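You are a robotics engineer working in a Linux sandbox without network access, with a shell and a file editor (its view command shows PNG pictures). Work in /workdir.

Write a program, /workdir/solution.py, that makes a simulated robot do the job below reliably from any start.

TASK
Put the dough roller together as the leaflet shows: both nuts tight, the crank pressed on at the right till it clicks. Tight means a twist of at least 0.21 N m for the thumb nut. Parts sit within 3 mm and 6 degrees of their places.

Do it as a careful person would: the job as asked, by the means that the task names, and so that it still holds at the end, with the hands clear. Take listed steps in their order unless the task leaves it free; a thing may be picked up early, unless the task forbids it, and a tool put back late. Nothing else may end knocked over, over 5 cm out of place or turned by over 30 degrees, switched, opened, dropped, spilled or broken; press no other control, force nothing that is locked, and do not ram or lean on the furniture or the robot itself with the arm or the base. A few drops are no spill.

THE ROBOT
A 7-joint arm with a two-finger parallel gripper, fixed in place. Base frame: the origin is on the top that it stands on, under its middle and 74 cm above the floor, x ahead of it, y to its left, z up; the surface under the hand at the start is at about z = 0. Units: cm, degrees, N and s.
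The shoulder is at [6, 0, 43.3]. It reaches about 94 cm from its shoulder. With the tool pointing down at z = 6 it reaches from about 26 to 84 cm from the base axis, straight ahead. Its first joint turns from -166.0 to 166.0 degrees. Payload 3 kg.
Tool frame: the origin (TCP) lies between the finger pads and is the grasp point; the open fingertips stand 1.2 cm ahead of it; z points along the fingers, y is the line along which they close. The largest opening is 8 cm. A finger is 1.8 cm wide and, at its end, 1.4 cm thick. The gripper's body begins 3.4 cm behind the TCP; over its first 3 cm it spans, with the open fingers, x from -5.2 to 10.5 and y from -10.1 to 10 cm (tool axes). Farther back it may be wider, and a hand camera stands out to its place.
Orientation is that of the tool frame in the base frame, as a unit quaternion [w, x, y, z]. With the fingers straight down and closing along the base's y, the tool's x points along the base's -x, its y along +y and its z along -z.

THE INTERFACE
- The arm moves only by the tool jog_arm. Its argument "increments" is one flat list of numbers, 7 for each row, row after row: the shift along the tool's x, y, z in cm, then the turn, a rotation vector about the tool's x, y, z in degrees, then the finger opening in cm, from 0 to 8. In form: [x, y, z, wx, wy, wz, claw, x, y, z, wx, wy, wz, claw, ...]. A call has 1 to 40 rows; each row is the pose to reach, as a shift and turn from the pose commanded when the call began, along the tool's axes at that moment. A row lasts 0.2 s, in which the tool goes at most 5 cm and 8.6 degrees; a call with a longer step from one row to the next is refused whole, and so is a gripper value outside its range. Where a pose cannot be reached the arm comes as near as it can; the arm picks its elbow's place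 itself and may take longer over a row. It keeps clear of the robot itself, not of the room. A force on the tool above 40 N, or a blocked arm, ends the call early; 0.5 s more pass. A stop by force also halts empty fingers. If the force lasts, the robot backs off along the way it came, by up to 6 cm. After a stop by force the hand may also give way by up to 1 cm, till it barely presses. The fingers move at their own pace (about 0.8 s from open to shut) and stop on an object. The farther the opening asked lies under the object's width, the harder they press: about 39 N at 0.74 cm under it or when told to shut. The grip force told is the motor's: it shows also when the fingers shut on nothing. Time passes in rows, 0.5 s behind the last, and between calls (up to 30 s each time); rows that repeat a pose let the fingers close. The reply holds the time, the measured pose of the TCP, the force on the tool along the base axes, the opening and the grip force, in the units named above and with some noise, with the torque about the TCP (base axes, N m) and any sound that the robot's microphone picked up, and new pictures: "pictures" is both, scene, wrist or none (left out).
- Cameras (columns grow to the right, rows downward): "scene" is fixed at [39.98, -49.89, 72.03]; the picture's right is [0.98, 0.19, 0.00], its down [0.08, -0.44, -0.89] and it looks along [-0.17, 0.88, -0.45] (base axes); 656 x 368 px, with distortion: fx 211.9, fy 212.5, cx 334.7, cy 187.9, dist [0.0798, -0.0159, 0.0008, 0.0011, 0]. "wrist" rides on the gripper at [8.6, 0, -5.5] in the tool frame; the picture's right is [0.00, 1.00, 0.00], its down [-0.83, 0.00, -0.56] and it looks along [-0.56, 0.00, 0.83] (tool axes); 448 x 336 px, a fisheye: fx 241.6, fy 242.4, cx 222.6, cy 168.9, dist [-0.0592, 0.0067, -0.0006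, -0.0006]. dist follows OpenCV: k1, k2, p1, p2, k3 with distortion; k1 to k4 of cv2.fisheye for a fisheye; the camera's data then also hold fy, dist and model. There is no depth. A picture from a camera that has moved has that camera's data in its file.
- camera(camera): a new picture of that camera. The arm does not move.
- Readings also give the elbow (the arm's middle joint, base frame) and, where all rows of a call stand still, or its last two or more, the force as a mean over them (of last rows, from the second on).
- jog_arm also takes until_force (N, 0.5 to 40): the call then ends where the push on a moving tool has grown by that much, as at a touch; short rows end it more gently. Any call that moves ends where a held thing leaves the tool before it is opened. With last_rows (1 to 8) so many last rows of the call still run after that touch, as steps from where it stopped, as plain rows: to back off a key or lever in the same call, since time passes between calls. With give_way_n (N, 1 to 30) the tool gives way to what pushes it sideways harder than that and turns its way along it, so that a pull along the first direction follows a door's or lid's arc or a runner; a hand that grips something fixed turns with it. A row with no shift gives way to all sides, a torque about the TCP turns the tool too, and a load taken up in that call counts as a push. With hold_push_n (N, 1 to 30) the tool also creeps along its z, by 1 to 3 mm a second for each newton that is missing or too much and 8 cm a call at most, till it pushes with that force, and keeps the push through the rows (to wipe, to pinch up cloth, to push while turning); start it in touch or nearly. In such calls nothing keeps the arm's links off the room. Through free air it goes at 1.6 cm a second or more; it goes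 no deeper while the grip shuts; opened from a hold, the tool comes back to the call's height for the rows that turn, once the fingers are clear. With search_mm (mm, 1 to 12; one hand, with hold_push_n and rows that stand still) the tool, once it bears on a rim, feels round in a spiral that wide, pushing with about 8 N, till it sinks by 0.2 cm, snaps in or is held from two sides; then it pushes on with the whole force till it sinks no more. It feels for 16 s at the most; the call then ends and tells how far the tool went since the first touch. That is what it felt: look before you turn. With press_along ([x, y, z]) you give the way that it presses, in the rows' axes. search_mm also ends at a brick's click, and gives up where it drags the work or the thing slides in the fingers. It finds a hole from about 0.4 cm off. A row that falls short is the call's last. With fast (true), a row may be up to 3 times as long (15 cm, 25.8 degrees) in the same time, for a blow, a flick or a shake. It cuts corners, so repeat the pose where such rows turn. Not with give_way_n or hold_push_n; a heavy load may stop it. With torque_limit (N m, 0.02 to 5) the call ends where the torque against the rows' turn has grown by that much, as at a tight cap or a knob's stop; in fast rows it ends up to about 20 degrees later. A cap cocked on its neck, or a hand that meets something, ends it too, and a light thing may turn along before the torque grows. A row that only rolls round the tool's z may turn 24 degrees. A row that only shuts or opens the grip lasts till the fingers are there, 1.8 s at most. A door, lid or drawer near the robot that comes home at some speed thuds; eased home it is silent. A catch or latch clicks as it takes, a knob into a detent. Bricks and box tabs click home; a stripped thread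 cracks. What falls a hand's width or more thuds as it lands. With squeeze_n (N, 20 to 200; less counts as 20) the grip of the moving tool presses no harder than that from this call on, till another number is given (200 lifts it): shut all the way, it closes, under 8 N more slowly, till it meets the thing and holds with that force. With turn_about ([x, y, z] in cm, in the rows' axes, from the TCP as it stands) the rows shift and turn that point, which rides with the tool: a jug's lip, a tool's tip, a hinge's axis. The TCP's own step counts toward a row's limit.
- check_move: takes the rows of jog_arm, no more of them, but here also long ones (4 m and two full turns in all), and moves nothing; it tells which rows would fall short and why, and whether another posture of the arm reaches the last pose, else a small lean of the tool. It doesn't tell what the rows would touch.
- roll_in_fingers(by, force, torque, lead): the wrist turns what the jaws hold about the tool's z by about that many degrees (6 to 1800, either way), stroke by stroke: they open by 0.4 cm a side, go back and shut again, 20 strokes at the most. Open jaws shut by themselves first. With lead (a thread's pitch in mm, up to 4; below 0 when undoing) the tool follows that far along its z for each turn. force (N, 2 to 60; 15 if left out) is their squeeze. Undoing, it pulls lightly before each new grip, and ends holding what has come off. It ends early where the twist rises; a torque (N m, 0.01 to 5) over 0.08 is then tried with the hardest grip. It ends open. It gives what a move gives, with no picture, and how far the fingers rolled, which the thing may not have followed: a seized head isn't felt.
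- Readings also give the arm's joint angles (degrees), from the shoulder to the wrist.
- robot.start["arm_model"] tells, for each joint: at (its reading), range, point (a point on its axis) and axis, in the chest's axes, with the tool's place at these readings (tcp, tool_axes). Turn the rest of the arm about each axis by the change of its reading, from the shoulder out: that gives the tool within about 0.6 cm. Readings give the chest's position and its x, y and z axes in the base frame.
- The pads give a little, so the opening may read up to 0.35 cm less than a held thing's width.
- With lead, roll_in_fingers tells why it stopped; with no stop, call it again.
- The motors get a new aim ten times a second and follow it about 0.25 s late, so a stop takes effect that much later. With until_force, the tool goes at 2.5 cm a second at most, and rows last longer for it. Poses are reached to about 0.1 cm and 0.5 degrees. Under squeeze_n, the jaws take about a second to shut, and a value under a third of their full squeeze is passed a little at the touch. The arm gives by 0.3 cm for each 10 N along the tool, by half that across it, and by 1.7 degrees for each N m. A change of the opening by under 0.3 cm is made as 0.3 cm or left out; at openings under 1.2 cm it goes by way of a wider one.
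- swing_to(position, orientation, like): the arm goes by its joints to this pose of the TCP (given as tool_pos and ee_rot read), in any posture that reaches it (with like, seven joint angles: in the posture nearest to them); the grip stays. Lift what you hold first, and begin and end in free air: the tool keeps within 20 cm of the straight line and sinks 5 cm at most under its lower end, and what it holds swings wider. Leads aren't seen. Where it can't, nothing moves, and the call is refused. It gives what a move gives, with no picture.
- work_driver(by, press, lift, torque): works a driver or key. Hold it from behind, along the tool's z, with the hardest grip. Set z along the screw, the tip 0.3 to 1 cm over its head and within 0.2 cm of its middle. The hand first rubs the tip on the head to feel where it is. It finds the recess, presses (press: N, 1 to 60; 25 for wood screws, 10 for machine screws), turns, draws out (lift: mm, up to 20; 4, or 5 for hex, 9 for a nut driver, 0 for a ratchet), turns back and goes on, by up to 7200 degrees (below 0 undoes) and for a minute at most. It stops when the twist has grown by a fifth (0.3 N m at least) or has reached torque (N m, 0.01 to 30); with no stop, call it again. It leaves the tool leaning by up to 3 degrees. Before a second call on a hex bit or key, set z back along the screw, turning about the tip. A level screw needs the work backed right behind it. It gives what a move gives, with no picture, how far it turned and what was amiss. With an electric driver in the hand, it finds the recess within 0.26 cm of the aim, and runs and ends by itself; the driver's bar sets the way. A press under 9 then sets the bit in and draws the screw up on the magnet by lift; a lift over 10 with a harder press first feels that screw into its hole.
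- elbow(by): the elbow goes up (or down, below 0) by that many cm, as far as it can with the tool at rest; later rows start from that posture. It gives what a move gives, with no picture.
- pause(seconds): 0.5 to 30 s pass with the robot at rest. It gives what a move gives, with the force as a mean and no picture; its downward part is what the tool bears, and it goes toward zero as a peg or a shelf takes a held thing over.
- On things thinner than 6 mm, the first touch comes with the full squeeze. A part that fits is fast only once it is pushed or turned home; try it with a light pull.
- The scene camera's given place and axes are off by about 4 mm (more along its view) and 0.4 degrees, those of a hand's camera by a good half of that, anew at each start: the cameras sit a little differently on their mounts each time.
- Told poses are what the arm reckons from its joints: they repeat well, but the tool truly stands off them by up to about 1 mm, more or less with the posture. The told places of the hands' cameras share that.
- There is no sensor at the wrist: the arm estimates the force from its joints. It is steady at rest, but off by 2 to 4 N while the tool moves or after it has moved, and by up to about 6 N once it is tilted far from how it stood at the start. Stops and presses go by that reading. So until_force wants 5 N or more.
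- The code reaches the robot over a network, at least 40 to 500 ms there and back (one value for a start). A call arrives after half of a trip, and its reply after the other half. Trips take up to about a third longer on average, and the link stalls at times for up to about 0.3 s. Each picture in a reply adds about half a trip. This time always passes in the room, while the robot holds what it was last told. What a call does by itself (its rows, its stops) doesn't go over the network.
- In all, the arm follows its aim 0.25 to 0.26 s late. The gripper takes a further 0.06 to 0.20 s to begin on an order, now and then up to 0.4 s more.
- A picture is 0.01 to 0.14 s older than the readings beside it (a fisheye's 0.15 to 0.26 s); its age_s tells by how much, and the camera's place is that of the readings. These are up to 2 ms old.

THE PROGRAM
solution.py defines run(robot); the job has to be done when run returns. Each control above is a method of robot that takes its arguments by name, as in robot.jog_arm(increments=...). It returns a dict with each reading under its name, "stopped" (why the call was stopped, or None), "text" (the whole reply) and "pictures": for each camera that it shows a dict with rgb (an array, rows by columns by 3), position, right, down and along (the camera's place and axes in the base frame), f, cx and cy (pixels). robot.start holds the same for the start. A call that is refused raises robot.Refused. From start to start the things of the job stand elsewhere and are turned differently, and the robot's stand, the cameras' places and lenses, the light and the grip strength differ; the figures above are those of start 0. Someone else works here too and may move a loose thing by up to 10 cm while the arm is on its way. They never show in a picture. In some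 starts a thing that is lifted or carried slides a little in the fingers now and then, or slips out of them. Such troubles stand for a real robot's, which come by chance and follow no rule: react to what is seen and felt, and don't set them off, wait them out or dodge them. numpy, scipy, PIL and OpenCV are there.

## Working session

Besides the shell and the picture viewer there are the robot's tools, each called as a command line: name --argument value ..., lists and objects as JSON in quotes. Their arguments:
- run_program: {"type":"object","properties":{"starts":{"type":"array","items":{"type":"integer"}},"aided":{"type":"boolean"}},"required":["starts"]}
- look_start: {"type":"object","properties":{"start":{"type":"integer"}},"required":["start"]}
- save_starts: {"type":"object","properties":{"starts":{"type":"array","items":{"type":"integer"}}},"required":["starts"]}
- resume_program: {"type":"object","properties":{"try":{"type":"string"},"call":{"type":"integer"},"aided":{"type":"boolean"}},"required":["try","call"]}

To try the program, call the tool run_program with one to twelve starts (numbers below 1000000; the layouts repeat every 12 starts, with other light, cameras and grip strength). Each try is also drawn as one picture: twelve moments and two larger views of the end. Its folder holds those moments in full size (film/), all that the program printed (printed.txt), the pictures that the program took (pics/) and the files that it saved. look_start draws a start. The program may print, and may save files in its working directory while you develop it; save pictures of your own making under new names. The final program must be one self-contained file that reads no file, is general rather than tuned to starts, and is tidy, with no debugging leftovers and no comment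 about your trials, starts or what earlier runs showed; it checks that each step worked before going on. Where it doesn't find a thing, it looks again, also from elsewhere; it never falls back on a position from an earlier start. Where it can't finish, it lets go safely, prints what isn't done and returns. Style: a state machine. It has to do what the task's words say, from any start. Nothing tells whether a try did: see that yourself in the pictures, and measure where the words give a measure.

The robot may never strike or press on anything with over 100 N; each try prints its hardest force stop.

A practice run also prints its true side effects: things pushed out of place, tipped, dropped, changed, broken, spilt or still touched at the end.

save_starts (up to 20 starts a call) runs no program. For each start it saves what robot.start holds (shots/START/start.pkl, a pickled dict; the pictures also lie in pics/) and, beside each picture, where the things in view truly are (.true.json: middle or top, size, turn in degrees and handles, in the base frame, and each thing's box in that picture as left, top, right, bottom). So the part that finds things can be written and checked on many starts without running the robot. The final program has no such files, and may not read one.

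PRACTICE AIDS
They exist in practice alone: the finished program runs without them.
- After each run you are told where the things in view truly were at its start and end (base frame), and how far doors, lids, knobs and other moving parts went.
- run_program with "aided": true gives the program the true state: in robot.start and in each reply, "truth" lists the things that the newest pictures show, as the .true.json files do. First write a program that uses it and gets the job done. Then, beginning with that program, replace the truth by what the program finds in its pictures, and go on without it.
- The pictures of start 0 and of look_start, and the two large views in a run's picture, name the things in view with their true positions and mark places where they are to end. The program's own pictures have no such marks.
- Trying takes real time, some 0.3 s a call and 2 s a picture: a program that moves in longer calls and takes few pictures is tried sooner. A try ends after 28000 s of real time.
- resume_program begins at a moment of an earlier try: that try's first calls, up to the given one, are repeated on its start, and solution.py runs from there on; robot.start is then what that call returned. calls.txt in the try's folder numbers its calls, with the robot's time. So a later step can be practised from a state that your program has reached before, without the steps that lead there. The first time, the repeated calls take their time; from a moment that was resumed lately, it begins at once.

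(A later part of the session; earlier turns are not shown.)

```bash
cd /workdir && cat build.sh && wc -l src/*.py dev/aid.py && cat src/10_geometry.py src/20_models.py
```

```text
cd /workdir; cat src/[1-6]*.py "$@" > solution.py; python -c "import ast;ast.parse(open('solution.py').read())"
  237 src/10_geometry.py
  200 src/20_models.py
  238 src/30_fit.py
  134 src/35_find.py
  168 src/40_arm.py
  267 src/50_plan.py
  480 src/60_job.py
   50 dev/aid.py
 1774 total
import copy
import functools
import itertools

import cv2
import numpy as np
from scipy import ndimage
from scipy.spatial.transform import Rotation

# ---------------------------------------------------------------- geometry

X, Y, Z = np.eye(3)


def unit(v):
    v = np.asarray(v, float)
    return v / (np.linalg.norm(v, axis=-1, keepdims=True) + 1e-12)


def shift(x=0.0, y=0.0, z=0.0):
    T = np.eye(4)
    T[:3, 3] = x, y, z
    return T


def turn(axis, degrees=1.0):
    """The turn about an axis; the axis' length multiplies the angle."""
    T = np.eye(4)
    T[:3, :3] = Rotation.from_rotvec(np.multiply(axis, degrees), degrees=True).as_matrix()
    return T


def frame(x_axis, y_axis, z_axis, origin=(0, 0, 0)):
    T = shift(*origin)
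    T[:3, :3] = Rotation.from_matrix(np.array([x_axis, y_axis, z_axis], float).T).as_matrix()
    return T


def inverse(T):
    U = np.eye(4)
    U[:3, :3] = T[:3, :3].T
    U[:3, 3] = -T[:3, :3].T @ T[:3, 3]
    return U


def apply(T, points):
    return np.asarray(points, float) @ T[:3, :3].T + T[:3, 3]


def as_step(T):
    """A pose as six numbers: shift in cm and rotation vector in degrees."""
    return np.r_[T[:3, 3], Rotation.from_matrix(T[:3, :3]).as_rotvec(degrees=True)]


def from_step(step):
    return shift(*step[:3]) @ turn(step[3:])


def apart(A, B):
    """Distance and angle between two poses."""
    step = as_step(inverse(A) @ B)
    return np.linalg.norm(step[:3]), np.linalg.norm(step[3:])


def heading(v):
    return np.degrees(np.arctan2(v[1], v[0]))


def wrap(degrees, period=360.0):
    return (degrees + period / 2) % period - period / 2


def steps(low, high, pitch):
    """Evenly spread values from low to high, no farther apart than pitch."""
    return np.linspace(low, high, int(np.ceil((high - low) / pitch - 1e-6)) + 1)


def grid(*axes):
    return np.stack(np.meshgrid(*axes, indexing="ij"), -1).reshape(-1, len(axes))


class Solid:
    """A box, or with axis (0, 1, 2) the cylinder that fills this box."""

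    def __init__(self, colour, x, y, z, axis=None, rims=(-1, 1)):
        bounds = np.sort(np.array([(-b, b) if np.isscalar(b) else b for b in (x, y, z)], float))
        self.colour, self.axis, self.rims = colour, axis, rims
        self.centre, self.half = bounds.mean(1), (bounds[:, 1] - bounds[:, 0]) / 2
        if axis is not None:
            self.across = [i for i in range(3) if i != axis]
            self.radius = self.half[self.across[0]]

    def distance(self, points):
        """Signed distance of points from the surface."""
        q = np.abs(points - self.centre) - self.half
        if self.axis is not None:
            radial = np.linalg.norm((points - self.centre)[..., self.across], axis=-1)
            q = np.stack([radial - self.radius, q[..., self.axis]], -1)
        return np.linalg.norm(np.maximum(q, 0), axis=-1) + np.minimum(q.max(-1), 0)

    def entry(self, origin, rays, grow=0.0):
        """How far along each ray it enters the solid; inf where it misses."""
        o = origin - self.centre
        d = np.where(np.abs(rays) < 1e-9, 1e-9, rays)
        a, b = (-self.half - grow - o) / d, (self.half + grow - o) / d
        near, far = np.minimum(a, b).max(1), np.maximum(a, b).min(1)
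        if self.axis is not None:
            o, d = o[self.across], d[:, self.across]
            dd, od = (d * d).sum(1), d @ o
            square = od * od - dd * (o @ o - (self.radius + grow) ** 2)
            root = np.sqrt(np.maximum(square, 0))
            near = np.maximum(near, (-od - root) / dd)
            far = np.where(square > 0, np.minimum(far, (root - od) / dd), -np.inf)
        return np.where((near < far) & (near > 0), near, np.inf)

    def skin(self, pitch):
        """Points spread over the surface, and their normals."""
        points, normals = [], []
        if self.axis is None:
            for i, side in itertools.product(range(3), (-1, 1)):
                points.append(grid(*[[side * h] if j == i else steps(-h, h, pitch)
                                     for j, h in enumerate(self.half)]))
                normals.append(np.tile(side * np.eye(3)[i], (len(points[-1]), 1)))
        else:
            along, length = np.eye(3)[self.axis], self.half[self.axis]
            ring = circle(self.axis, self.radius, pitch)[0]
            for h in steps(-length, length, pitch):
                points.append(ring + h * along)
                normals.append(ring / self.radius)
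            for side, r in itertools.product((-1, 1), steps(0, self.radius, pitch)[:-1]):
                points.append(circle(self.axis, r, pitch)[0] + side * length * along)
                normals.append(np.tile(side * along, (len(points[-1]), 1)))
        return np.vstack(points) + self.centre, np.vstack(normals)


def rod(colour, axis, radius, span, at=(0.0, 0.0), rims=(-1, 1)):
    """A cylinder along an axis; at is its place along the other two."""
    bounds = [(c - radius, c + radius) for c in at]
    bounds.insert(axis, span)
    return Solid(colour, *bounds, axis=axis, rims=rims)


def circle(axis, radius, pitch):
    """Points and tangents of a circle about a coordinate axis."""
    count = max(8, int(np.ceil(2 * np.pi * radius / pitch))) if radius else 1
    angle = (np.arange(count)[:, None] + 0.5) * 2 * np.pi / count
    u, v = np.eye(3)[(axis + 1) % 3], np.eye(3)[(axis + 2) % 3]
    return radius * (np.cos(angle) * u + np.sin(angle) * v), np.cos(angle) * v - np.sin(angle) * u


class Shape:
    """A union of solids. Bores are rods that only show as rims in its faces."""

    def __init__(self, solids, bores=(), pitch=0.25, edges=True):
        self.solids, self.bores, self.pitch = list(solids), list(bores), pitch
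        self.low = np.min([s.centre - s.half for s in self.solids], 0)
        self.high = np.max([s.centre + s.half for s in self.solids], 0)
        self.centre = (self.low + self.high) / 2
        self.radius = np.linalg.norm(self.high - self.centre)
        if edges:
            self.edges, self.tangents = self._creases()

    def distance(self, points):
        return np.min([s.distance(points) for s in self.solids], 0)

    def skin(self, pitch):
        """Points of the outer surface, their normals and colours."""
        parts = [s.skin(pitch) for s in self.solids]
        points, normals = (np.vstack(a) for a in zip(*parts))
        colours = np.concatenate([[s.colour] * len(p) for s, (p, _) in zip(self.solids, parts)])
        outer = self.distance(points + 0.02 * normals) > 0.01
        return points[outer], normals[outer], colours[outer]

    def _creases(self):
        found = []
        for solid in self.solids:
            for points, tangents, u, v in self._edges_of(solid):
                probes = [points + 0.01 * (a * u + b * v) for a in (-1, 1) for b in (-1, 1)]
                crease = sum(self.distance(p) < 0 for p in probes) % 2 == 1
                found.append(np.c_[points, tangents][crease])
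        for bore in self.bores:
            found += [np.c_[p, t] for p, t, _, _ in self._edges_of(bore, self.pitch * 0.7)]
        found = np.vstack(found + [np.zeros((0, 6))])
        return found[:, :3], found[:, 3:]

    def _edges_of(self, solid, pitch=None):
        axes, pitch = np.eye(3), pitch or self.pitch
        if solid.axis is not None:
            ring, tangents = circle(solid.axis, solid.radius, pitch)
            for side in solid.rims:
                end = solid.centre + side * solid.half * axes[solid.axis]
                yield ring + end, tangents, unit(ring), axes[solid.axis]
            return
        for i, a, b in itertools.product(range(3), (-1, 1), (-1, 1)):
            u, v = axes[(i + 1) % 3], axes[(i + 2) % 3]
            corner = solid.centre + solid.half * (a * u + b * v)
            points = corner + self._stations(solid.half[i], pitch)[:, None] * axes[i]
            yield points, np.tile(axes[i], (len(points), 1)), u, v

    @staticmethod
    def _stations(half, pitch):
        marks = steps(-half, half, pitch)
        return (marks[1:] + marks[:-1]) / 2

    def outline(self, eye):
        """Points and tangents of the creases and of the round sides as seen from eye."""
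        points, tangents = [self.edges], [self.tangents]
        for s in self.solids:
            if s.axis is None:
                continue
            along = np.eye(3)[s.axis]
            toward = (eye - s.centre) * (1 - along)
            cosine = s.radius / np.linalg.norm(toward)
            if cosine > 0.9:
                continue
            line = s.centre + self._stations(s.half[s.axis], self.pitch)[:, None] * along
            sideways = np.sqrt(1 - cosine ** 2) * np.cross(along, unit(toward))
            for side in (-1, 1):
                points.append(line + s.radius * (cosine * unit(toward) + side * sideways))
                tangents.append(np.tile(along, (len(line), 1)))
        return np.vstack(points), np.vstack(tangents)


def cast(bodies, origin, rays, grow=0.0):
    """Distance to the first of the (shape, pose) bodies along unit rays, and the colour there."""
    reach, colour = np.full(len(rays), np.inf), np.zeros(len(rays), int)
    for shape, T in bodies:
        centre = apply(T, shape.centre) - origin
        close = np.flatnonzero(centre @ centre - (rays @ centre) ** 2 < (shape.radius + abs(grow)) ** 2)
        if not len(close):
            continue
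        o, d = apply(inverse(T), origin), rays[close] @ T[:3, :3]
        for solid in shape.solids:
            t = solid.entry(o, d, grow)
            nearer = t < reach[close]
            reach[close[nearer]], colour[close[nearer]] = t[nearer], solid.colour
    return reach, colour


# ---------------------------------------------------------------- the hand and the kit

WOOD, BLUE, RED, DARK, WHITE, STEEL, BROWN = range(7)
PALETTE = np.array([(190, 170, 122), (55, 85, 150), (200, 65, 60), (55, 55, 55),
                    (225, 225, 220), (170, 170, 170), (135, 85, 58)], float)
SHINY = np.isin(np.arange(len(PALETTE)), (WHITE, STEEL))
OPPONENT = np.array([(1 / 3, 1 / 3, 1 / 3), (-0.6, -0.6, 1.2), (1.0, -1.0, 0.0)], np.float32)
TONE = np.log(PALETTE + 30) @ OPPONENT.T

OPEN = 8.0
PAD_HALF, PAD_TIP = 0.9, 1.2
DOWN = frame(-X, Y, -Z)
CAMERA = frame(Y, (-0.827, 0, -0.562), (-0.562, 0, 0.827), (8.6, 0, -5.5))


@functools.lru_cache(64)
def hand_shape(opening, camera=False):
    """Fingers, body and camera in the tool frame."""
    solids = [Solid(WHITE, 2.1, 10.3, (-5.0, -3.6)), Solid(WHITE, 2.7, 10.4, (-15.0, -5.0)),
              Solid(DARK, (-5.3, -2.4), 1.8, (-8.4, -4.6)), rod(WHITE, 2, 4.6, (-17.0, -10.3))]
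    if camera:
        solids += [Solid(DARK, (7.0, 10.9), 1.5, (-8.5, -4.9)), Solid(DARK, (2.5, 7.2), 0.8, (-10.2, -6.9))]
    for side in (-1, 1):
        for colour, width, inner, outer, span in ((DARK, PAD_HALF, 0.0, 1.45, (-0.8, PAD_TIP)),
                                                  (WHITE, 1.0, 0.9, 2.1, (-2.0, -0.8)),
                                                  (WHITE, 1.05, 1.2, 2.7, (-3.6, -1.8))):
            solids.append(Solid(colour, width, (side * (opening / 2 + inner), side * (opening / 2 + outer)), span))
    return Shape(solids, edges=False)


STAND_SHAPE = Shape([Solid(DARK, (-5.0, 14.6), (-13.5, 21.8), (6.2, 10.2)), rod(WHITE, 2, 8.0, (10.0, 36.0), (6.0, 0.0))],
                    edges=False)

POST_X, POST_Y, POST_TOP, PLATE_TOP, SOCKET_Y = 8.1, 1.9, 13.0, 1.4, 4.7
BLOCK_HEIGHT, TOP_HEIGHT, BAR_HEIGHT, AXLE_HEIGHT = 3.7, 1.6, 0.8, 3.0
SHAFT_END = 11.1
THREAD_LENGTH, THREAD_PITCH_MM, TIGHT = 0.75, 1.25, 0.21


def base_shape():
    solids = [Solid(STEEL, 9.43, 7.43, (PLATE_TOP - 0.1, PLATE_TOP))]  # its sides only mirror the table
    rim = (PLATE_TOP, PLATE_TOP + 1.0)
    for a in (-1, 1):
        solids += [rod(STEEL, 2, 0.39, (PLATE_TOP, 10.0), (a * POST_X, -POST_Y), rims=(1,)),
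                   rod(STEEL, 2, 0.39, (PLATE_TOP, 12.85), (a * POST_X, POST_Y), rims=(1,))]
        y = a * SOCKET_Y
        for b in (-1, 1):
            solids += [Solid(DARK, 3.47, (y + b * 1.61, y + b * 1.97), rim),
                       Solid(DARK, (b * 3.11, b * 3.47), (y - 1.97, y + 1.97), rim)]
    return Shape(solids, pitch=0.4)


def leaflet_shape():
    return Shape([Solid(WHITE, 21.0, (0.0, 32.0), (-0.3, 0.0))], pitch=0.8)


def post_holes(height):
    return [rod(DARK, 2, 0.48, (0, height), (0, a * POST_Y)) for a in (-1, 1)]


def roller_shape(colour, right_end):
    return Shape([rod(colour, 0, 1.75, 6.63), rod(STEEL, 0, 0.59, (-9.1, right_end)),
                  rod(STEEL, 0, 0.8, 7.1, rims=())])


BASE_SHAPE = base_shape()
BLOCK_SHAPE = Shape([Solid(BLUE, 0.9, 2.9, (0, 2.4))]
                    + [Solid(BLUE, 0.9, (a * 0.67, a * 2.9), (0, BLOCK_HEIGHT)) for a in (-1, 1)],
                    post_holes(BLOCK_HEIGHT), 0.2)
TOP_SHAPE = Shape([Solid(DARK, 0.9, 2.9, (0, TOP_HEIGHT))], post_holes(TOP_HEIGHT), 0.2)
BAR_SHAPE = Shape([Solid(STEEL, 9.5, 1.1, (0, BAR_HEIGHT))],
                  [rod(DARK, 2, 0.49, (0, BAR_HEIGHT), (a * POST_X, 0)) for a in (-1, 1)])
NUT_SHAPE = Shape([rod(RED, 2, 1.46, (0.55, 1.6)), rod(RED, 2, 0.8, (0, 0.55), rims=())],
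                  [rod(DARK, 2, 0.42, (0, 1.6))], 0.15)
SHELF_SHAPE = Shape([Solid(WHITE, 3.0, 1.45, (0, 4.1)), Solid(WHITE, 6.38, 2.48, (4.1, 4.62))]
                    + [Solid(WHITE, (a * 5.84, a * 6.38), 2.48, (4.1, 6.08)) for a in (-1, 1)], pitch=0.3)
PLAIN_SHAPE = roller_shape(WHITE, 9.1)
DRIVE_SHAPE = roller_shape(STEEL, SHAFT_END)
CRANK_SHAPE = Shape([rod(STEEL, 0, 1.08, (0, 1.95)), Solid(STEEL, (0, 0.7), (0.8, 5.5), 0.67),
                     rod(STEEL, 0, 1.1, (0, 0.7), (5.5, 0)), rod(BROWN, 0, 1.07, (0.7, 4.92), (5.5, 0))],
                    [rod(DARK, 0, 0.78, (0, 1.4), rims=(-1,))], 0.2)
REST_SHAPE = Shape([Solid(BROWN, 6.0, 7.0, (0, 0.6))]
                   + [Solid(BROWN, (x - 0.5, x + 0.5), (y - 0.3, y + 0.3), (0.6, 1.6))
                      for x in (-5, 5) for y in (-6.3, -1.7, 1.7, 6.3)], pitch=0.5)

HALF_TURN = turn(Z, 180)
ON_FACE, ON_END, UPSIDE_DOWN = turn(Y, 90), turn(X, 90), turn(X, 180)


class Kind:
    """A kind of thing.

    pinches are the places to take it, as (point, closing axis, width, cost). twins are the turns that leave
    it fit for its place, rests the ways it can lie on the table, the usual one first. spin is the axis of a
    round thing."""

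    def __init__(self, name, shape, pinches=(), twins=(HALF_TURN,), rests=(), spin=None, pitch=0.4):
        self.name, self.shape, self.pinches, self.spin = name, shape, pinches, spin
        self.twins, self.telltale, self.doubt = [np.eye(4), *twins], None, 0.3
        self.skin = shape.skin(pitch)[0]
        self.rests = [shift(z=-apply(T, self.skin)[:, 2].min()) @ T for T in (np.eye(4), *rests)]


def around(axis, pitch, whole=360):
    return [turn(axis, angle) for angle in range(0, whole, pitch)]


BASE = Kind("base", BASE_SHAPE)
BLOCK = Kind("bearing block", BLOCK_SHAPE,
             [((0, 0, 2.7), Y, 5.8, 0.0), ((0, 0, 1.85), Y, 5.8, 0.4), ((0, 0, 1.5), X, 1.8, 0.8)]
             + [((0, y, 2.7), X, 1.8, 0.5) for y in (-1.9, 1.9)] + [((0, y, 1.85), Z, 3.7, 0.5) for y in (-1.9, 1.9)],
             rests=(ON_FACE, ON_END, UPSIDE_DOWN))
TOP = Kind("top block", TOP_SHAPE,
           [((0, 0, 0.8), Y, 5.8, 0.0), ((0, 0, 0.8), X, 1.8, 0.3), ((0, 0, 0.8), Z, 1.6, 0.3)]
           + [((0, y, 0.8), X, 1.8, 0.6) for y in (-1.9, 1.9)],
           (HALF_TURN, shift(z=TOP_HEIGHT) @ UPSIDE_DOWN), (ON_FACE, ON_END))
BAR = Kind("tie bar", BAR_SHAPE,
           [((x, 0, 0.5), Y, 2.2, 0.2 * abs(x)) for x in (0, -2, 2, -4, 4)] + [((0, 0, 0.4), Z, 0.8, 0.3)],
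           rests=(ON_END,))
NUT = Kind("thumb nut", NUT_SHAPE, [((0, 0, 1.1), T[:3, 0], 2.92, 0.0) for T in around(Z, 30, 180)],
           around(Z, 30)[1:], (UPSIDE_DOWN, ON_FACE), Z, 0.3)
SHELF = Kind("dough shelf", SHELF_SHAPE,
             [((x, 0, 5.2), Y, 4.96, 0.15 * abs(x)) for x in (0, -2.5, 2.5)] + [((0, 0, 2.8), Y, 2.9, 0.6)]
             + [((x, 0, 6.05), X, 0.54, 0.3) for x in (-6.11, 6.11)]
             + [((0, 0, 2.8), X, 6.0, 0.6), ((0, 0, 2.3), Z, 4.62, 0.6)],
             rests=(ON_END, UPSIDE_DOWN))
ROLLER_PINCHES = [((x, 0, 0), Y, 3.5, 0.6 * abs(x)) for x in (0, -1.2, 1.2, -2.4, 2.4, -3.6, 3.6)]
PLAIN = Kind("plain roller", PLAIN_SHAPE, ROLLER_PINCHES, spin=X)
DRIVE = Kind("drive roller", DRIVE_SHAPE, ROLLER_PINCHES, (), spin=X)
CRANK = Kind("crank", CRANK_SHAPE,
             [((1.8, 0, 0), Y, 2.16, 0.0), ((2.0, 0, 0), Y, 2.16, 0.3), ((2.8, 5.5, 0), Y, 2.14, 3.0)],
             around(X, 15)[1:], (UPSIDE_DOWN, turn(Y, -90)), pitch=0.3)
REST = Kind("roller rest", REST_SHAPE, pitch=0.8)
LEAFLET = Kind("leaflet", leaflet_shape(), twins=(), pitch=1.0)
STAND = Kind("stand", STAND_SHAPE, pitch=0.8)
BASE.rests, LEAFLET.rests = [np.eye(4)], [turn(X, 54)]
BASE.telltale = Shape([rod(STEEL, 2, 0.39, (10.4, 12.85), (x, POST_Y), rims=(1,)) for x in (-POST_X, POST_X)])
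DRIVE.telltale = Shape([rod(STEEL, 0, 0.59, (9.5, SHAFT_END), rims=(1,))])
BASE.doubt, REST.doubt = 0.45, 0.2
ROLLER_ON_REST = shift(z=2.33)
PLAIN.rests.insert(0, ROLLER_ON_REST)
DRIVE.rests.insert(0, ROLLER_ON_REST)

KIT = {BASE: 1, LEAFLET: 1, BLOCK: 4, NUT: 2, TOP: 2, SHELF: 2, PLAIN: 1, DRIVE: 1, BAR: 1, CRANK: 1, REST: 1}


class Step:
    """A part's place in the frame of the base, the way out of it, and how long that way is guided."""

    def __init__(self, name, kind, place, guided, way=Z):
        self.name, self.kind, self.place, self.guided, self.way = name, kind, shift(*place), guided, way
        self.part, self.done = None, False


def leaflet_steps():
    def pair(name, kind, z, y=0.0):
        return [Step(f"{side} {name}", kind, (x, y, z), POST_TOP - z)
                for side, x in (("right", POST_X), ("left", -POST_X))]

    upper = PLATE_TOP + BLOCK_HEIGHT
    top = upper + BLOCK_HEIGHT
    bar = top + TOP_HEIGHT
    return [*pair("lower bearing block", BLOCK, PLATE_TOP),
            Step("plain roller", PLAIN, (0, 0, PLATE_TOP + AXLE_HEIGHT), 1.6),
            Step("rear shelf", SHELF, (0, SOCKET_Y, PLATE_TOP), 1.0),
            Step("front shelf", SHELF, (0, -SOCKET_Y, PLATE_TOP), 1.0),
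            *pair("upper bearing block", BLOCK, upper),
            Step("drive roller", DRIVE, (0, 0, upper + AXLE_HEIGHT), 1.6),
            *pair("top block", TOP, top),
            Step("tie bar", BAR, (0, POST_Y, bar), POST_TOP - bar),
            *pair("thumb nut", NUT, bar + BAR_HEIGHT + THREAD_LENGTH, POST_Y),
            Step("crank", CRANK, (SHAFT_END - 1.4, 0, upper + AXLE_HEIGHT), 1.4, X)]


class Thing:
    def __init__(self, kind, pose):
        self.kind, self.pose, self.seated = kind, pose, False
        self.failed_grips = []

    @property
    def body(self):
        return self.kind.shape, self.pose

    @property
    def middle(self):
        return apply(self.pose, self.kind.shape.centre)


def machine(things, base):
    """The base with the parts on it as one kind of thing."""
    solids = []
    for thing in things:
        for solid in thing.kind.shape.solids:
            solids.append(copy.copy(solid))
            solids[-1].centre = apply(inverse(base) @ thing.pose, solid.centre)
    whole = Kind("machine", Shape(solids, pitch=0.4))
    whole.rests, whole.telltale = BASE.rests, BASE.telltale
    return whole
```

```bash
cd /workdir && cat src/30_fit.py src/35_find.py
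```

```text
# ---------------------------------------------------------------- fitting shapes to pictures

EDGE_TRUST = 0.3  # the points along one edge share most of their error


def ramp(values, zero, one):
    return np.clip((values - zero) / (one - zero), 0, 1)


def sample(image, pixels):
    """Bilinear samples of an image at an array of pixel places."""
    flat = np.clip(pixels.reshape(-1, 2), -1e4, 1e4).astype(np.float32)
    padded = np.zeros((-(-max(len(flat), 1) // 512) * 512, 2), np.float32)
    padded[:len(flat)] = flat
    values = cv2.remap(image, padded.reshape(-1, 512, 2), None, cv2.INTER_LINEAR,
                       borderMode=cv2.BORDER_REPLICATE)
    return values.reshape(len(padded), -1)[:len(flat)].reshape(pixels.shape[:-1] + image.shape[2:])


class View:
    """One picture of the wrist camera, with the hand that is in it."""

    def __init__(self, picture, tool, opening, mount):
        self.rgb = np.ascontiguousarray(picture["rgb"])
        self.smooth = cv2.GaussianBlur(self.rgb.astype(np.float32), (0, 0), 0.6)
        self.focus, self.axis = np.array([picture["f"], picture["fy"]]), np.array([picture["cx"], picture["cy"]])
        self.distortion = np.r_[1, picture["dist"]]
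        self.told = frame(picture["right"], picture["down"], picture["along"], picture["position"])
        self.tool, self.hand = tool, [(hand_shape(opening), tool)]
        self.remount(mount)

    def remount(self, mount):
        """Corrects the told place of the camera by the error of its mount."""
        self.pose = self.told @ mount
        self.eye = self.pose[:3, 3]

    def bent(self, angle):
        return angle * np.polyval(self.distortion[::-1], angle * angle)

    def project(self, points):
        local = (points - self.eye) @ self.pose[:3, :3]
        aside = np.hypot(local[..., :1], local[..., 1:2]) + 1e-9
        angle = np.minimum(np.arctan2(aside, local[..., 2:]), 1.5)
        return self.axis + self.focus * local[..., :2] * self.bent(angle) / aside

    def rays(self, pixels):
        aside, angles = (pixels - self.axis) / self.focus, steps(0, 1.5, 0.01)
        angle = np.interp(np.linalg.norm(aside, axis=1), self.bent(angles), angles)[:, None]
        return np.c_[unit(aside) * np.sin(angle), np.cos(angle)] @ self.pose[:3, :3].T

    def shows(self, pixels, border=3):
        height, width = self.rgb.shape[:2]
        u, v = pixels[..., 0], pixels[..., 1]
        return ((u > border) & (u < width - 1 - border) & (v > border) & (v < height - 1 - border)
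                & (np.hypot(u - self.axis[0], v - self.axis[1]) < 0.9 * self.focus[0]))

    def sees(self, points, bodies=()):
        """Which points lie in the picture, hidden neither by the hand nor by the bodies."""
        seen = self.shows(self.project(points))
        index = np.flatnonzero(seen)
        rays = points[index] - self.eye
        depth, rays = np.linalg.norm(rays, axis=1), unit(rays)
        first = np.minimum(cast(bodies, self.eye, rays, -0.02)[0], cast(self.hand, self.eye, rays, 0.25)[0])
        seen[index] = first > depth - 0.05
        return seen


class Edges:
    """The edges of a posed shape that a view shows, and the contrast found across each."""

    PITCH = 0.5

    def __init__(self, view, shape, T, others, reach):
        bodies = [(shape, T)] + list(others)
        points, tangents = shape.outline(apply(inverse(T), view.eye))
        points, tangents = apply(T, points), tangents @ T[:3, :3].T
        slant = np.linalg.norm(np.cross(tangents, unit(points - view.eye)), axis=1)
        keep = view.sees(points, bodies) & (slant > 0.25)
        self.view, self.points, tangents = view, points[keep], tangents[keep]
        self.pixels = view.project(self.points)
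        slopes = np.stack([view.project(self.points + 0.01 * a) - self.pixels for a in (X, Y, Z)], -1) / 0.01
        along = np.einsum("nij,nj->ni", slopes, tangents)
        self.length = np.minimum(np.linalg.norm(along, axis=1) * shape.pitch / 3, 1.5)
        along = unit(along)
        self.normals = np.stack([-along[:, 1], along[:, 0]], 1)
        self.slopes = np.einsum("ni,nij->nj", self.normals, slopes)
        aside = self.slopes / (self.slopes ** 2).sum(1, keepdims=True)
        before, after = (cast(bodies, view.eye, unit(self.points + s * aside - view.eye))[1] for s in (-1, 1))
        self.before, self.after, self.contrast = before, after, before != after
        self.weight = self.length * np.where(self.contrast, 1.0, 0.4)
        self.offsets = np.arange(-reach, reach + 1e-6, self.PITCH)
        self.strength = self._profiles(along, before, after)
        behind, ahead = (sample(view.smooth, self.pixels + s * self.normals).sum(1) for s in (-1.5, 1.5))
        self.bloom = 0.45 * (behind - ahead) / (behind + ahead + 1)  # light bleeds into the darker side

    def _profiles(self, along, before, after):
        across = np.r_[self.offsets[0] - self.PITCH, self.offsets, self.offsets[-1] + self.PITCH]
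        places = self.pixels[:, None] + across[:, None] * self.normals[:, None]
        colours = sum(sample(self.view.smooth, places + s * along[:, None]) for s in (-1.3, 0, 1.3)) / 3
        level = colours.mean(1, keepdims=True) + 30
        change = ((colours[:, 2:] - colours[:, :-2]) / level) @ OPPONENT.T
        expected = TONE[after] - TONE[before]
        expected[SHINY[before] | SHINY[after], 0] *= 0.0
        expected[(before == DARK) != (after == DARK), 0] = np.where(after == DARK, -1, 1)[
            (before == DARK) != (after == DARK)]
        sure = np.linalg.norm(expected, axis=1, keepdims=True) > 0.15
        agreement = np.einsum("nmc,nc->nm", unit(change), unit(expected))
        gate = np.where(sure, np.clip(0.6 + 1.5 * agreement, 0.1, 1.0), 1.0)
        return np.linalg.norm(change, axis=2) * gate * self.view.shows(places[:, 1:-1], 1)

    def peaks(self, count=3):
        """Offsets in pixels and firmness (0 to 1) of the strongest edges across each point."""
        a, b, c = self.strength[:, :-2], self.strength[:, 1:-1], self.strength[:, 2:]
        height = np.where((b > a) & (b >= c), b, 0)
        offset = self.offsets[1:-1] + self.PITCH * np.clip(0.5 * (a - c) / (a - 2 * b + c - 1e-9), -1, 1)
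        best = np.argsort(-height, 1)[:, :count]
        height = np.take_along_axis(height, best, 1)
        return np.take_along_axis(offset, best, 1) - self.bloom[:, None], firmness(height)

    def motion(self, T):
        """Pixels that each point moves across its edge for a small step of the frame T."""
        slopes = self.slopes @ T[:3, :3]
        return np.c_[slopes, np.radians(np.cross(apply(inverse(T), self.points), slopes))]


def firmness(strength):
    return strength ** 2 / (strength ** 2 + 0.06 ** 2)


def pull(offsets, firm, moved, width):
    """For each edge point: the offset that its nearby peaks agree on, and their weight."""
    share = firm * np.exp(-0.5 * ((offsets - moved[:, None]) / width) ** 2)
    total = share.sum(1) + 1e-9
    return (share * offsets).sum(1) / total, total / (total + 0.3) * firm.max(1, initial=0)


def edges_of(group, views, others, move, reach):
    """The edges of a group of (shape, pose) bodies, moved together, in each view."""
    group = [(shape, move @ T) for shape, T in group]
    return [Edges(view, shape, T, group[:i] + group[i + 1:] + others, reach)
            for view in views for i, (shape, T) in enumerate(group)]


def search(group, views, others, pivot, spans):
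    """The best move of a group on a grid of steps in the frame pivot. spans: step's index -> (range, pitch)."""
    index = list(spans)
    trials = grid(*[steps(-span, span, pitch) for span, pitch in spans.values()])
    score = np.zeros(len(trials))
    radius = max(shape.radius for shape, _ in group)
    travel = np.linalg.norm([s if i < 3 else np.radians(s) * radius for i, (s, _) in spans.items()])
    for view in views:
        reach = min(np.ceil(travel * view.focus[0] / np.linalg.norm(pivot[:3, 3] - view.eye)) + 3, 45)
        for edges in edges_of(group, [view], others, np.eye(4), reach):
            if len(edges.points):
                firm = cv2.GaussianBlur(np.sqrt(edges.strength * firmness(edges.strength)), (9, 1), 1.6)
                firm = np.minimum(firm, 0.5) * edges.weight[:, None]
                moved = edges.motion(pivot)[:, index] @ trials.T
                column = np.clip(np.rint((moved + reach) / Edges.PITCH), 0, firm.shape[1] - 1)
                score += np.take_along_axis(firm, column.astype(int), 1).sum(0)
    step = np.zeros(6)
    step[index] = trials[score.argmax()]
    return step


class Fit:
    """A group's step in the frame of its pivot and the same as a move in the room.

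    seen is how much of its outline the views should show, and support the share of that which they do."""

    def __init__(self, step, pivot, support, seen):
        self.step, self.support, self.seen = step, support, seen
        self.move = pivot @ from_step(step) @ inverse(pivot)


def refine(group, views, others, pivot, freedom, first=np.zeros(6), widths=(2.0, 1.2, 0.8)):
    """Draws a group onto the edges in the views, from a first step on; freedom is the steps' prior spread."""
    stiffness = np.diag(1 / np.maximum(freedom, 1e-4) ** 2)
    total = np.array(first, float)
    for width in widths:
        here = pivot @ from_step(total)
        edges = edges_of(group, views, others, here @ inverse(pivot), 2 * width + 2)
        motion = np.vstack([e.motion(here) for e in edges])
        weight = np.concatenate([e.weight for e in edges]) * EDGE_TRUST
        offsets, firm = (np.vstack(a) for a in zip(*[e.peaks() for e in edges]))
        step = np.zeros(6)
        for _ in range(8):
            target, trust = pull(offsets, firm, motion @ step, width)
            weighted = motion.T * (weight * trust)
            step = np.linalg.solve(weighted @ motion + stiffness, weighted @ target - stiffness @ (total - first))
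        total += step
    counted = np.concatenate([e.length * e.contrast for e in edges])
    found = (firm * (np.abs(offsets - (motion @ step)[:, None]) < 1.0)).max(1, initial=0)
    return Fit(total, pivot, counted @ found / (counted.sum() + 1e-6), counted.sum())


def settle(group, views, others, pivot, freedom, spans):
    """Fits a group from where it is thought to be, unless a search finds a place that fits clearly better."""
    near = refine(group, views, others, pivot, freedom)
    first = search(group, views, others, pivot, spans)
    if all(abs(first[i] - near.step[i]) < pitch for i, (_, pitch) in spans.items()):
        return near
    far = refine(group, views, others, pivot, freedom, first)
    return far if (far.support - near.support) * min(near.seen, far.seen) > 3 else near


def calibrate(views, bodies, mount):
    """Finds the error of the wrist camera's mount from views of resting bodies.

    Returns it with the bodies' poses. The arm's own error is allowed for in each view."""
    spreads = [[0.25] * 3 + [0.3] * 3] + [[1, 1, 0.005, 0.01, 0.01, 3]] * len(bodies)
    spreads += [[0.035] * 3 + [0.03] * 3] * len(views)
    stiffness = np.diag(1 / np.concatenate(spreads) ** 2)
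    total = np.zeros((len(spreads), 6))
    total[0] = as_step(mount)
    for width in (3.0, 2.0, 1.2, 0.8, 0.8):
        posed = [(shape, T @ from_step(step)) for (shape, T), step in zip(bodies, total[1:])]
        rows = []
        for k, view in enumerate(views, 1 + len(bodies)):
            view.remount(from_step(total[0] + total[k]))
            for i, (shape, T) in enumerate(posed):
                edges = Edges(view, shape, T, posed[:i] + posed[i + 1:], 2 * width + 2)
                motion = np.zeros((len(edges.points),) + total.shape)
                motion[:, 0] = motion[:, k] = -edges.motion(view.pose)
                motion[:, 1 + i] = edges.motion(T)
                rows.append((motion.reshape(len(motion), total.size), edges.weight * EDGE_TRUST, *edges.peaks()))
        motion, weight, offsets, firm = (np.concatenate(a) for a in zip(*rows))
        step = np.zeros(total.size)
        for _ in range(8):
            target, trust = pull(offsets, firm, motion @ step, width)
            weighted = motion.T * (weight * trust)
            step = np.linalg.solve(weighted @ motion + stiffness, weighted @ target - stiffness @ total.ravel())
        total += step.reshape(total.shape)
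    mount = from_step(total[0])
    for view in views:
        view.remount(mount)
    return mount, [T @ from_step(step) for (_, T), step in zip(bodies, total[1:])]


# ---------------------------------------------------------------- finding things by their colours

ALIKE = np.eye(len(PALETTE), dtype=bool) | (SHINY[:, None] & SHINY)


def tones(view):
    """Lightness, blueness and redness of each pixel."""
    return np.log(view.smooth + 12) @ OPPONENT.T


def table_hue(views):
    """Blueness and redness of the table, which is the large yellow part of these views."""
    hues = np.vstack([tones(view)[40:-80:3, 60:-60:3, 1:].reshape(-1, 2) for view in views])
    hue = np.percentile(hues[:, 0], 15), 0
    for _ in range(4):
        hue = np.median(hues[np.abs(hues[:, 0] - hue[0]) < 0.1], 0)
    return hue


def tint(view, hue):
    """Gives a view its tints: how well each pixel fits each colour of the palette, from 0 to 1."""
    light, blue, red = np.moveaxis(tones(view) - np.float32([0, *hue]), -1, 0)
    wood = ramp(blue, 0.25, 0.12) * ramp(red, 0.2, 0.08) + 1e-3
    light = light - cv2.GaussianBlur(light * wood, (0, 0), 16) / cv2.GaussianBlur(wood, (0, 0), 16)
    is_blue, is_red = ramp(blue, 0.48, 0.66), ramp(red, 0.35, 0.55)
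    dark = ramp(light, -0.4, -0.75) * ramp(red, 0.15, 0.05) * (1 - is_blue)
    grey = ramp(blue, 0.1, 0.26) * (1 - is_blue)
    view.tints = np.float32(np.dstack([wood * (1 - dark), is_blue, is_red, dark, grey * ramp(light, -0.55, -0.05),
                                       grey * (1 - 0.6 * dark), ramp(red, 0.04, 0.18) * (1 - is_red)]))
    return view


class Chart:
    """What some views show of a square of the table, level by level, besides the known bodies."""

    def __init__(self, views, known, centre, radius, pitch):
        self.pitch, self.views, self.levels = pitch, views, {}
        marks = np.arange(-radius, radius, pitch)
        self.cells = (grid(marks, marks) + centre[:2]).reshape(len(marks), len(marks), 2)
        self.behind = []
        for view in views:
            height, width = view.rgb.shape[:2]
            rays = view.rays(grid(np.arange(1, height, 3), np.arange(1, width, 3))[:, ::-1])
            depth, colour = cast(known, view.eye, rays, 0.15)
            depth[np.isfinite(cast(view.hand, view.eye, rays, 0.25)[0])] = 0
            self.behind.append([a.reshape(-1, len(range(1, width, 3))) for a in (depth, colour)])

    def level(self, z, colour):
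        """The share of the views that show this colour at each cell, this high over the table."""
        if (z, colour) not in self.levels:
            points = np.dstack([self.cells, np.full(self.cells.shape[:2], z)])
            total, count = 0.03, 0.1
            for view, (depth, known) in zip(self.views, self.behind):
                pixels = view.project(points)
                at = tuple(np.clip(pixels[..., 1 - i] // 3, 0, depth.shape[i] - 1).astype(int) for i in (0, 1))
                seen = view.shows(pixels) & (np.linalg.norm(points - view.eye, axis=-1) < depth[at] + 0.3)
                seen &= ~(ALIKE[colour, known[at]] & np.isfinite(depth[at]))
                total, count = total + seen * sample(view.tints[..., colour].copy(), pixels), count + seen
            self.levels[z, colour] = np.float32(total / count)
        return self.levels[z, colour]

    def stencils(self, shape, rest):
        """For each level and colour: weights over the top of a resting shape, and negative ones round it."""
        size = int((np.linalg.norm(apply(rest, shape.centre)[:2]) + shape.radius) / self.pitch) + 5
        marks = np.arange(-size, size + 1) * self.pitch
        rays = unit(np.c_[grid(marks, marks), np.full(len(marks) ** 2, -1000.0)])
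        depth, colour = (a.reshape(len(marks), -1) for a in cast([(shape, rest)], 1000 * Z, rays))
        top = 1000 + depth * rays[:, 2].reshape(depth.shape)
        away, nearest = ndimage.distance_transform_edt(np.isinf(depth), return_indices=True)
        inside, ring = away == 0, (away > 1.5) & (away < 3.5)
        weight = inside / inside.sum() - ring / ring.sum()
        top, colour = np.rint(top[tuple(nearest)] / (2 * self.pitch)) * 2 * self.pitch, colour[tuple(nearest)]
        for z, c in set(zip(top.ravel(), colour.ravel())):
            stencil = np.float32(weight * (top == z) * (colour == c))
            if np.abs(stencil).sum() > 0.03:
                yield self.level(z, c), stencil

    def candidates(self, shape, rest, count):
        """The scores and poses at which a resting shape fits the colours best."""
        stencils = list(self.stencils(shape, rest))
        size = len(stencils[0][1])
        best, yaws = np.full(self.cells.shape[:2], -np.inf), np.zeros(self.cells.shape[:2])
        for yaw in steps(0, 360, np.degrees(1.6 * self.pitch / shape.radius))[:-1]:
            turned = cv2.getRotationMatrix2D((size // 2, size // 2), yaw, 1.0)
            score = sum(cv2.filter2D(level, -1, cv2.warpAffine(stencil, turned, (size, size)),
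                                     borderType=cv2.BORDER_REPLICATE) for level, stencil in stencils)
            yaws[score > best] = yaw
            best = np.maximum(best, score)
        for _ in range(count):
            at = np.unravel_index(best.argmax(), best.shape)
            yield best[at], shift(*self.cells[at]) @ turn(Z, yaws[at]) @ rest
            best[np.linalg.norm(self.cells - self.cells[at], axis=-1) < max(2.0, shape.radius / 3)] = -np.inf


def outline_match(shape, T, views, others):
    """How well the colours on both sides of a posed shape's outline are those that it should part (0 to 1)."""
    matches = []
    for edges in edges_of([(shape, T)], views, others, np.eye(4), 1):
        before, after = (sample(edges.view.tints, edges.pixels + side * edges.normals) for side in (-2, 2))
        rows = np.flatnonzero(~ALIKE[edges.before, edges.after])
        matches.append(((after - before)[rows, edges.after[rows]] + (before - after)[rows, edges.before[rows]]) / 2)
    matches = np.concatenate(matches)
    return matches.sum() / (len(matches) + 10)


def right_way_round(kind, T, views, others):
    """Of a pose and its half turn, the one at which the views show what tells the kind's ends apart."""
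    poses = [T, T @ HALF_TURN]
    support = [refine([(kind.telltale, P)], views, others + [(kind.shape, P)], P, [0.05] * 6).support for P in poses]
    note("telltale", kind.name, np.array(support))
    return poses[int(np.argmax(support))]


def find(kind, rests, count, views, known, centre, radius):
    """Up to count things of a kind that lie round a centre, besides the known things. The surest comes first."""
    shape, bodies = kind.shape, [t.body for t in known]
    pitch = 0.4 if shape.radius < 12 else 0.055 * shape.radius
    angle = np.degrees(1.6 * pitch / shape.radius)
    chart, ranked = Chart(views, bodies, centre, radius, pitch), []
    for score, T in (c for rest in rests for c in chart.candidates(shape, rest, count + 2) if c[0] > kind.doubt):
        scene = [(shape, T)], views, bodies, shift(*apply(T, shape.centre))
        first = search(*scene, {0: (1.5 * pitch, pitch / 4), 1: (1.5 * pitch, pitch / 4), 5: (angle, angle / 4)})
        fit = refine(*scene, [pitch, pitch, 0.03, 0.05, 0.05, angle / 2], first)
        match = outline_match(shape, fit.move @ T, views, bodies)
        if match > 0.2:
            ranked.append((score + match + fit.support, fit.move @ T))
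    found = []
    for rank, T in sorted(ranked, key=lambda entry: -entry[0]):
        if len(found) < count and Room(known + found).gap(shape, [T], 0.1) > -0.3:
            found.append(Thing(kind, right_way_round(kind, T, views, bodies) if kind.telltale else T))
            note("found", kind.name, "%.2f" % rank, found[-1].middle, "yaw %.0f" % heading(T[:, 0]), T[2, :3])
    return found
```

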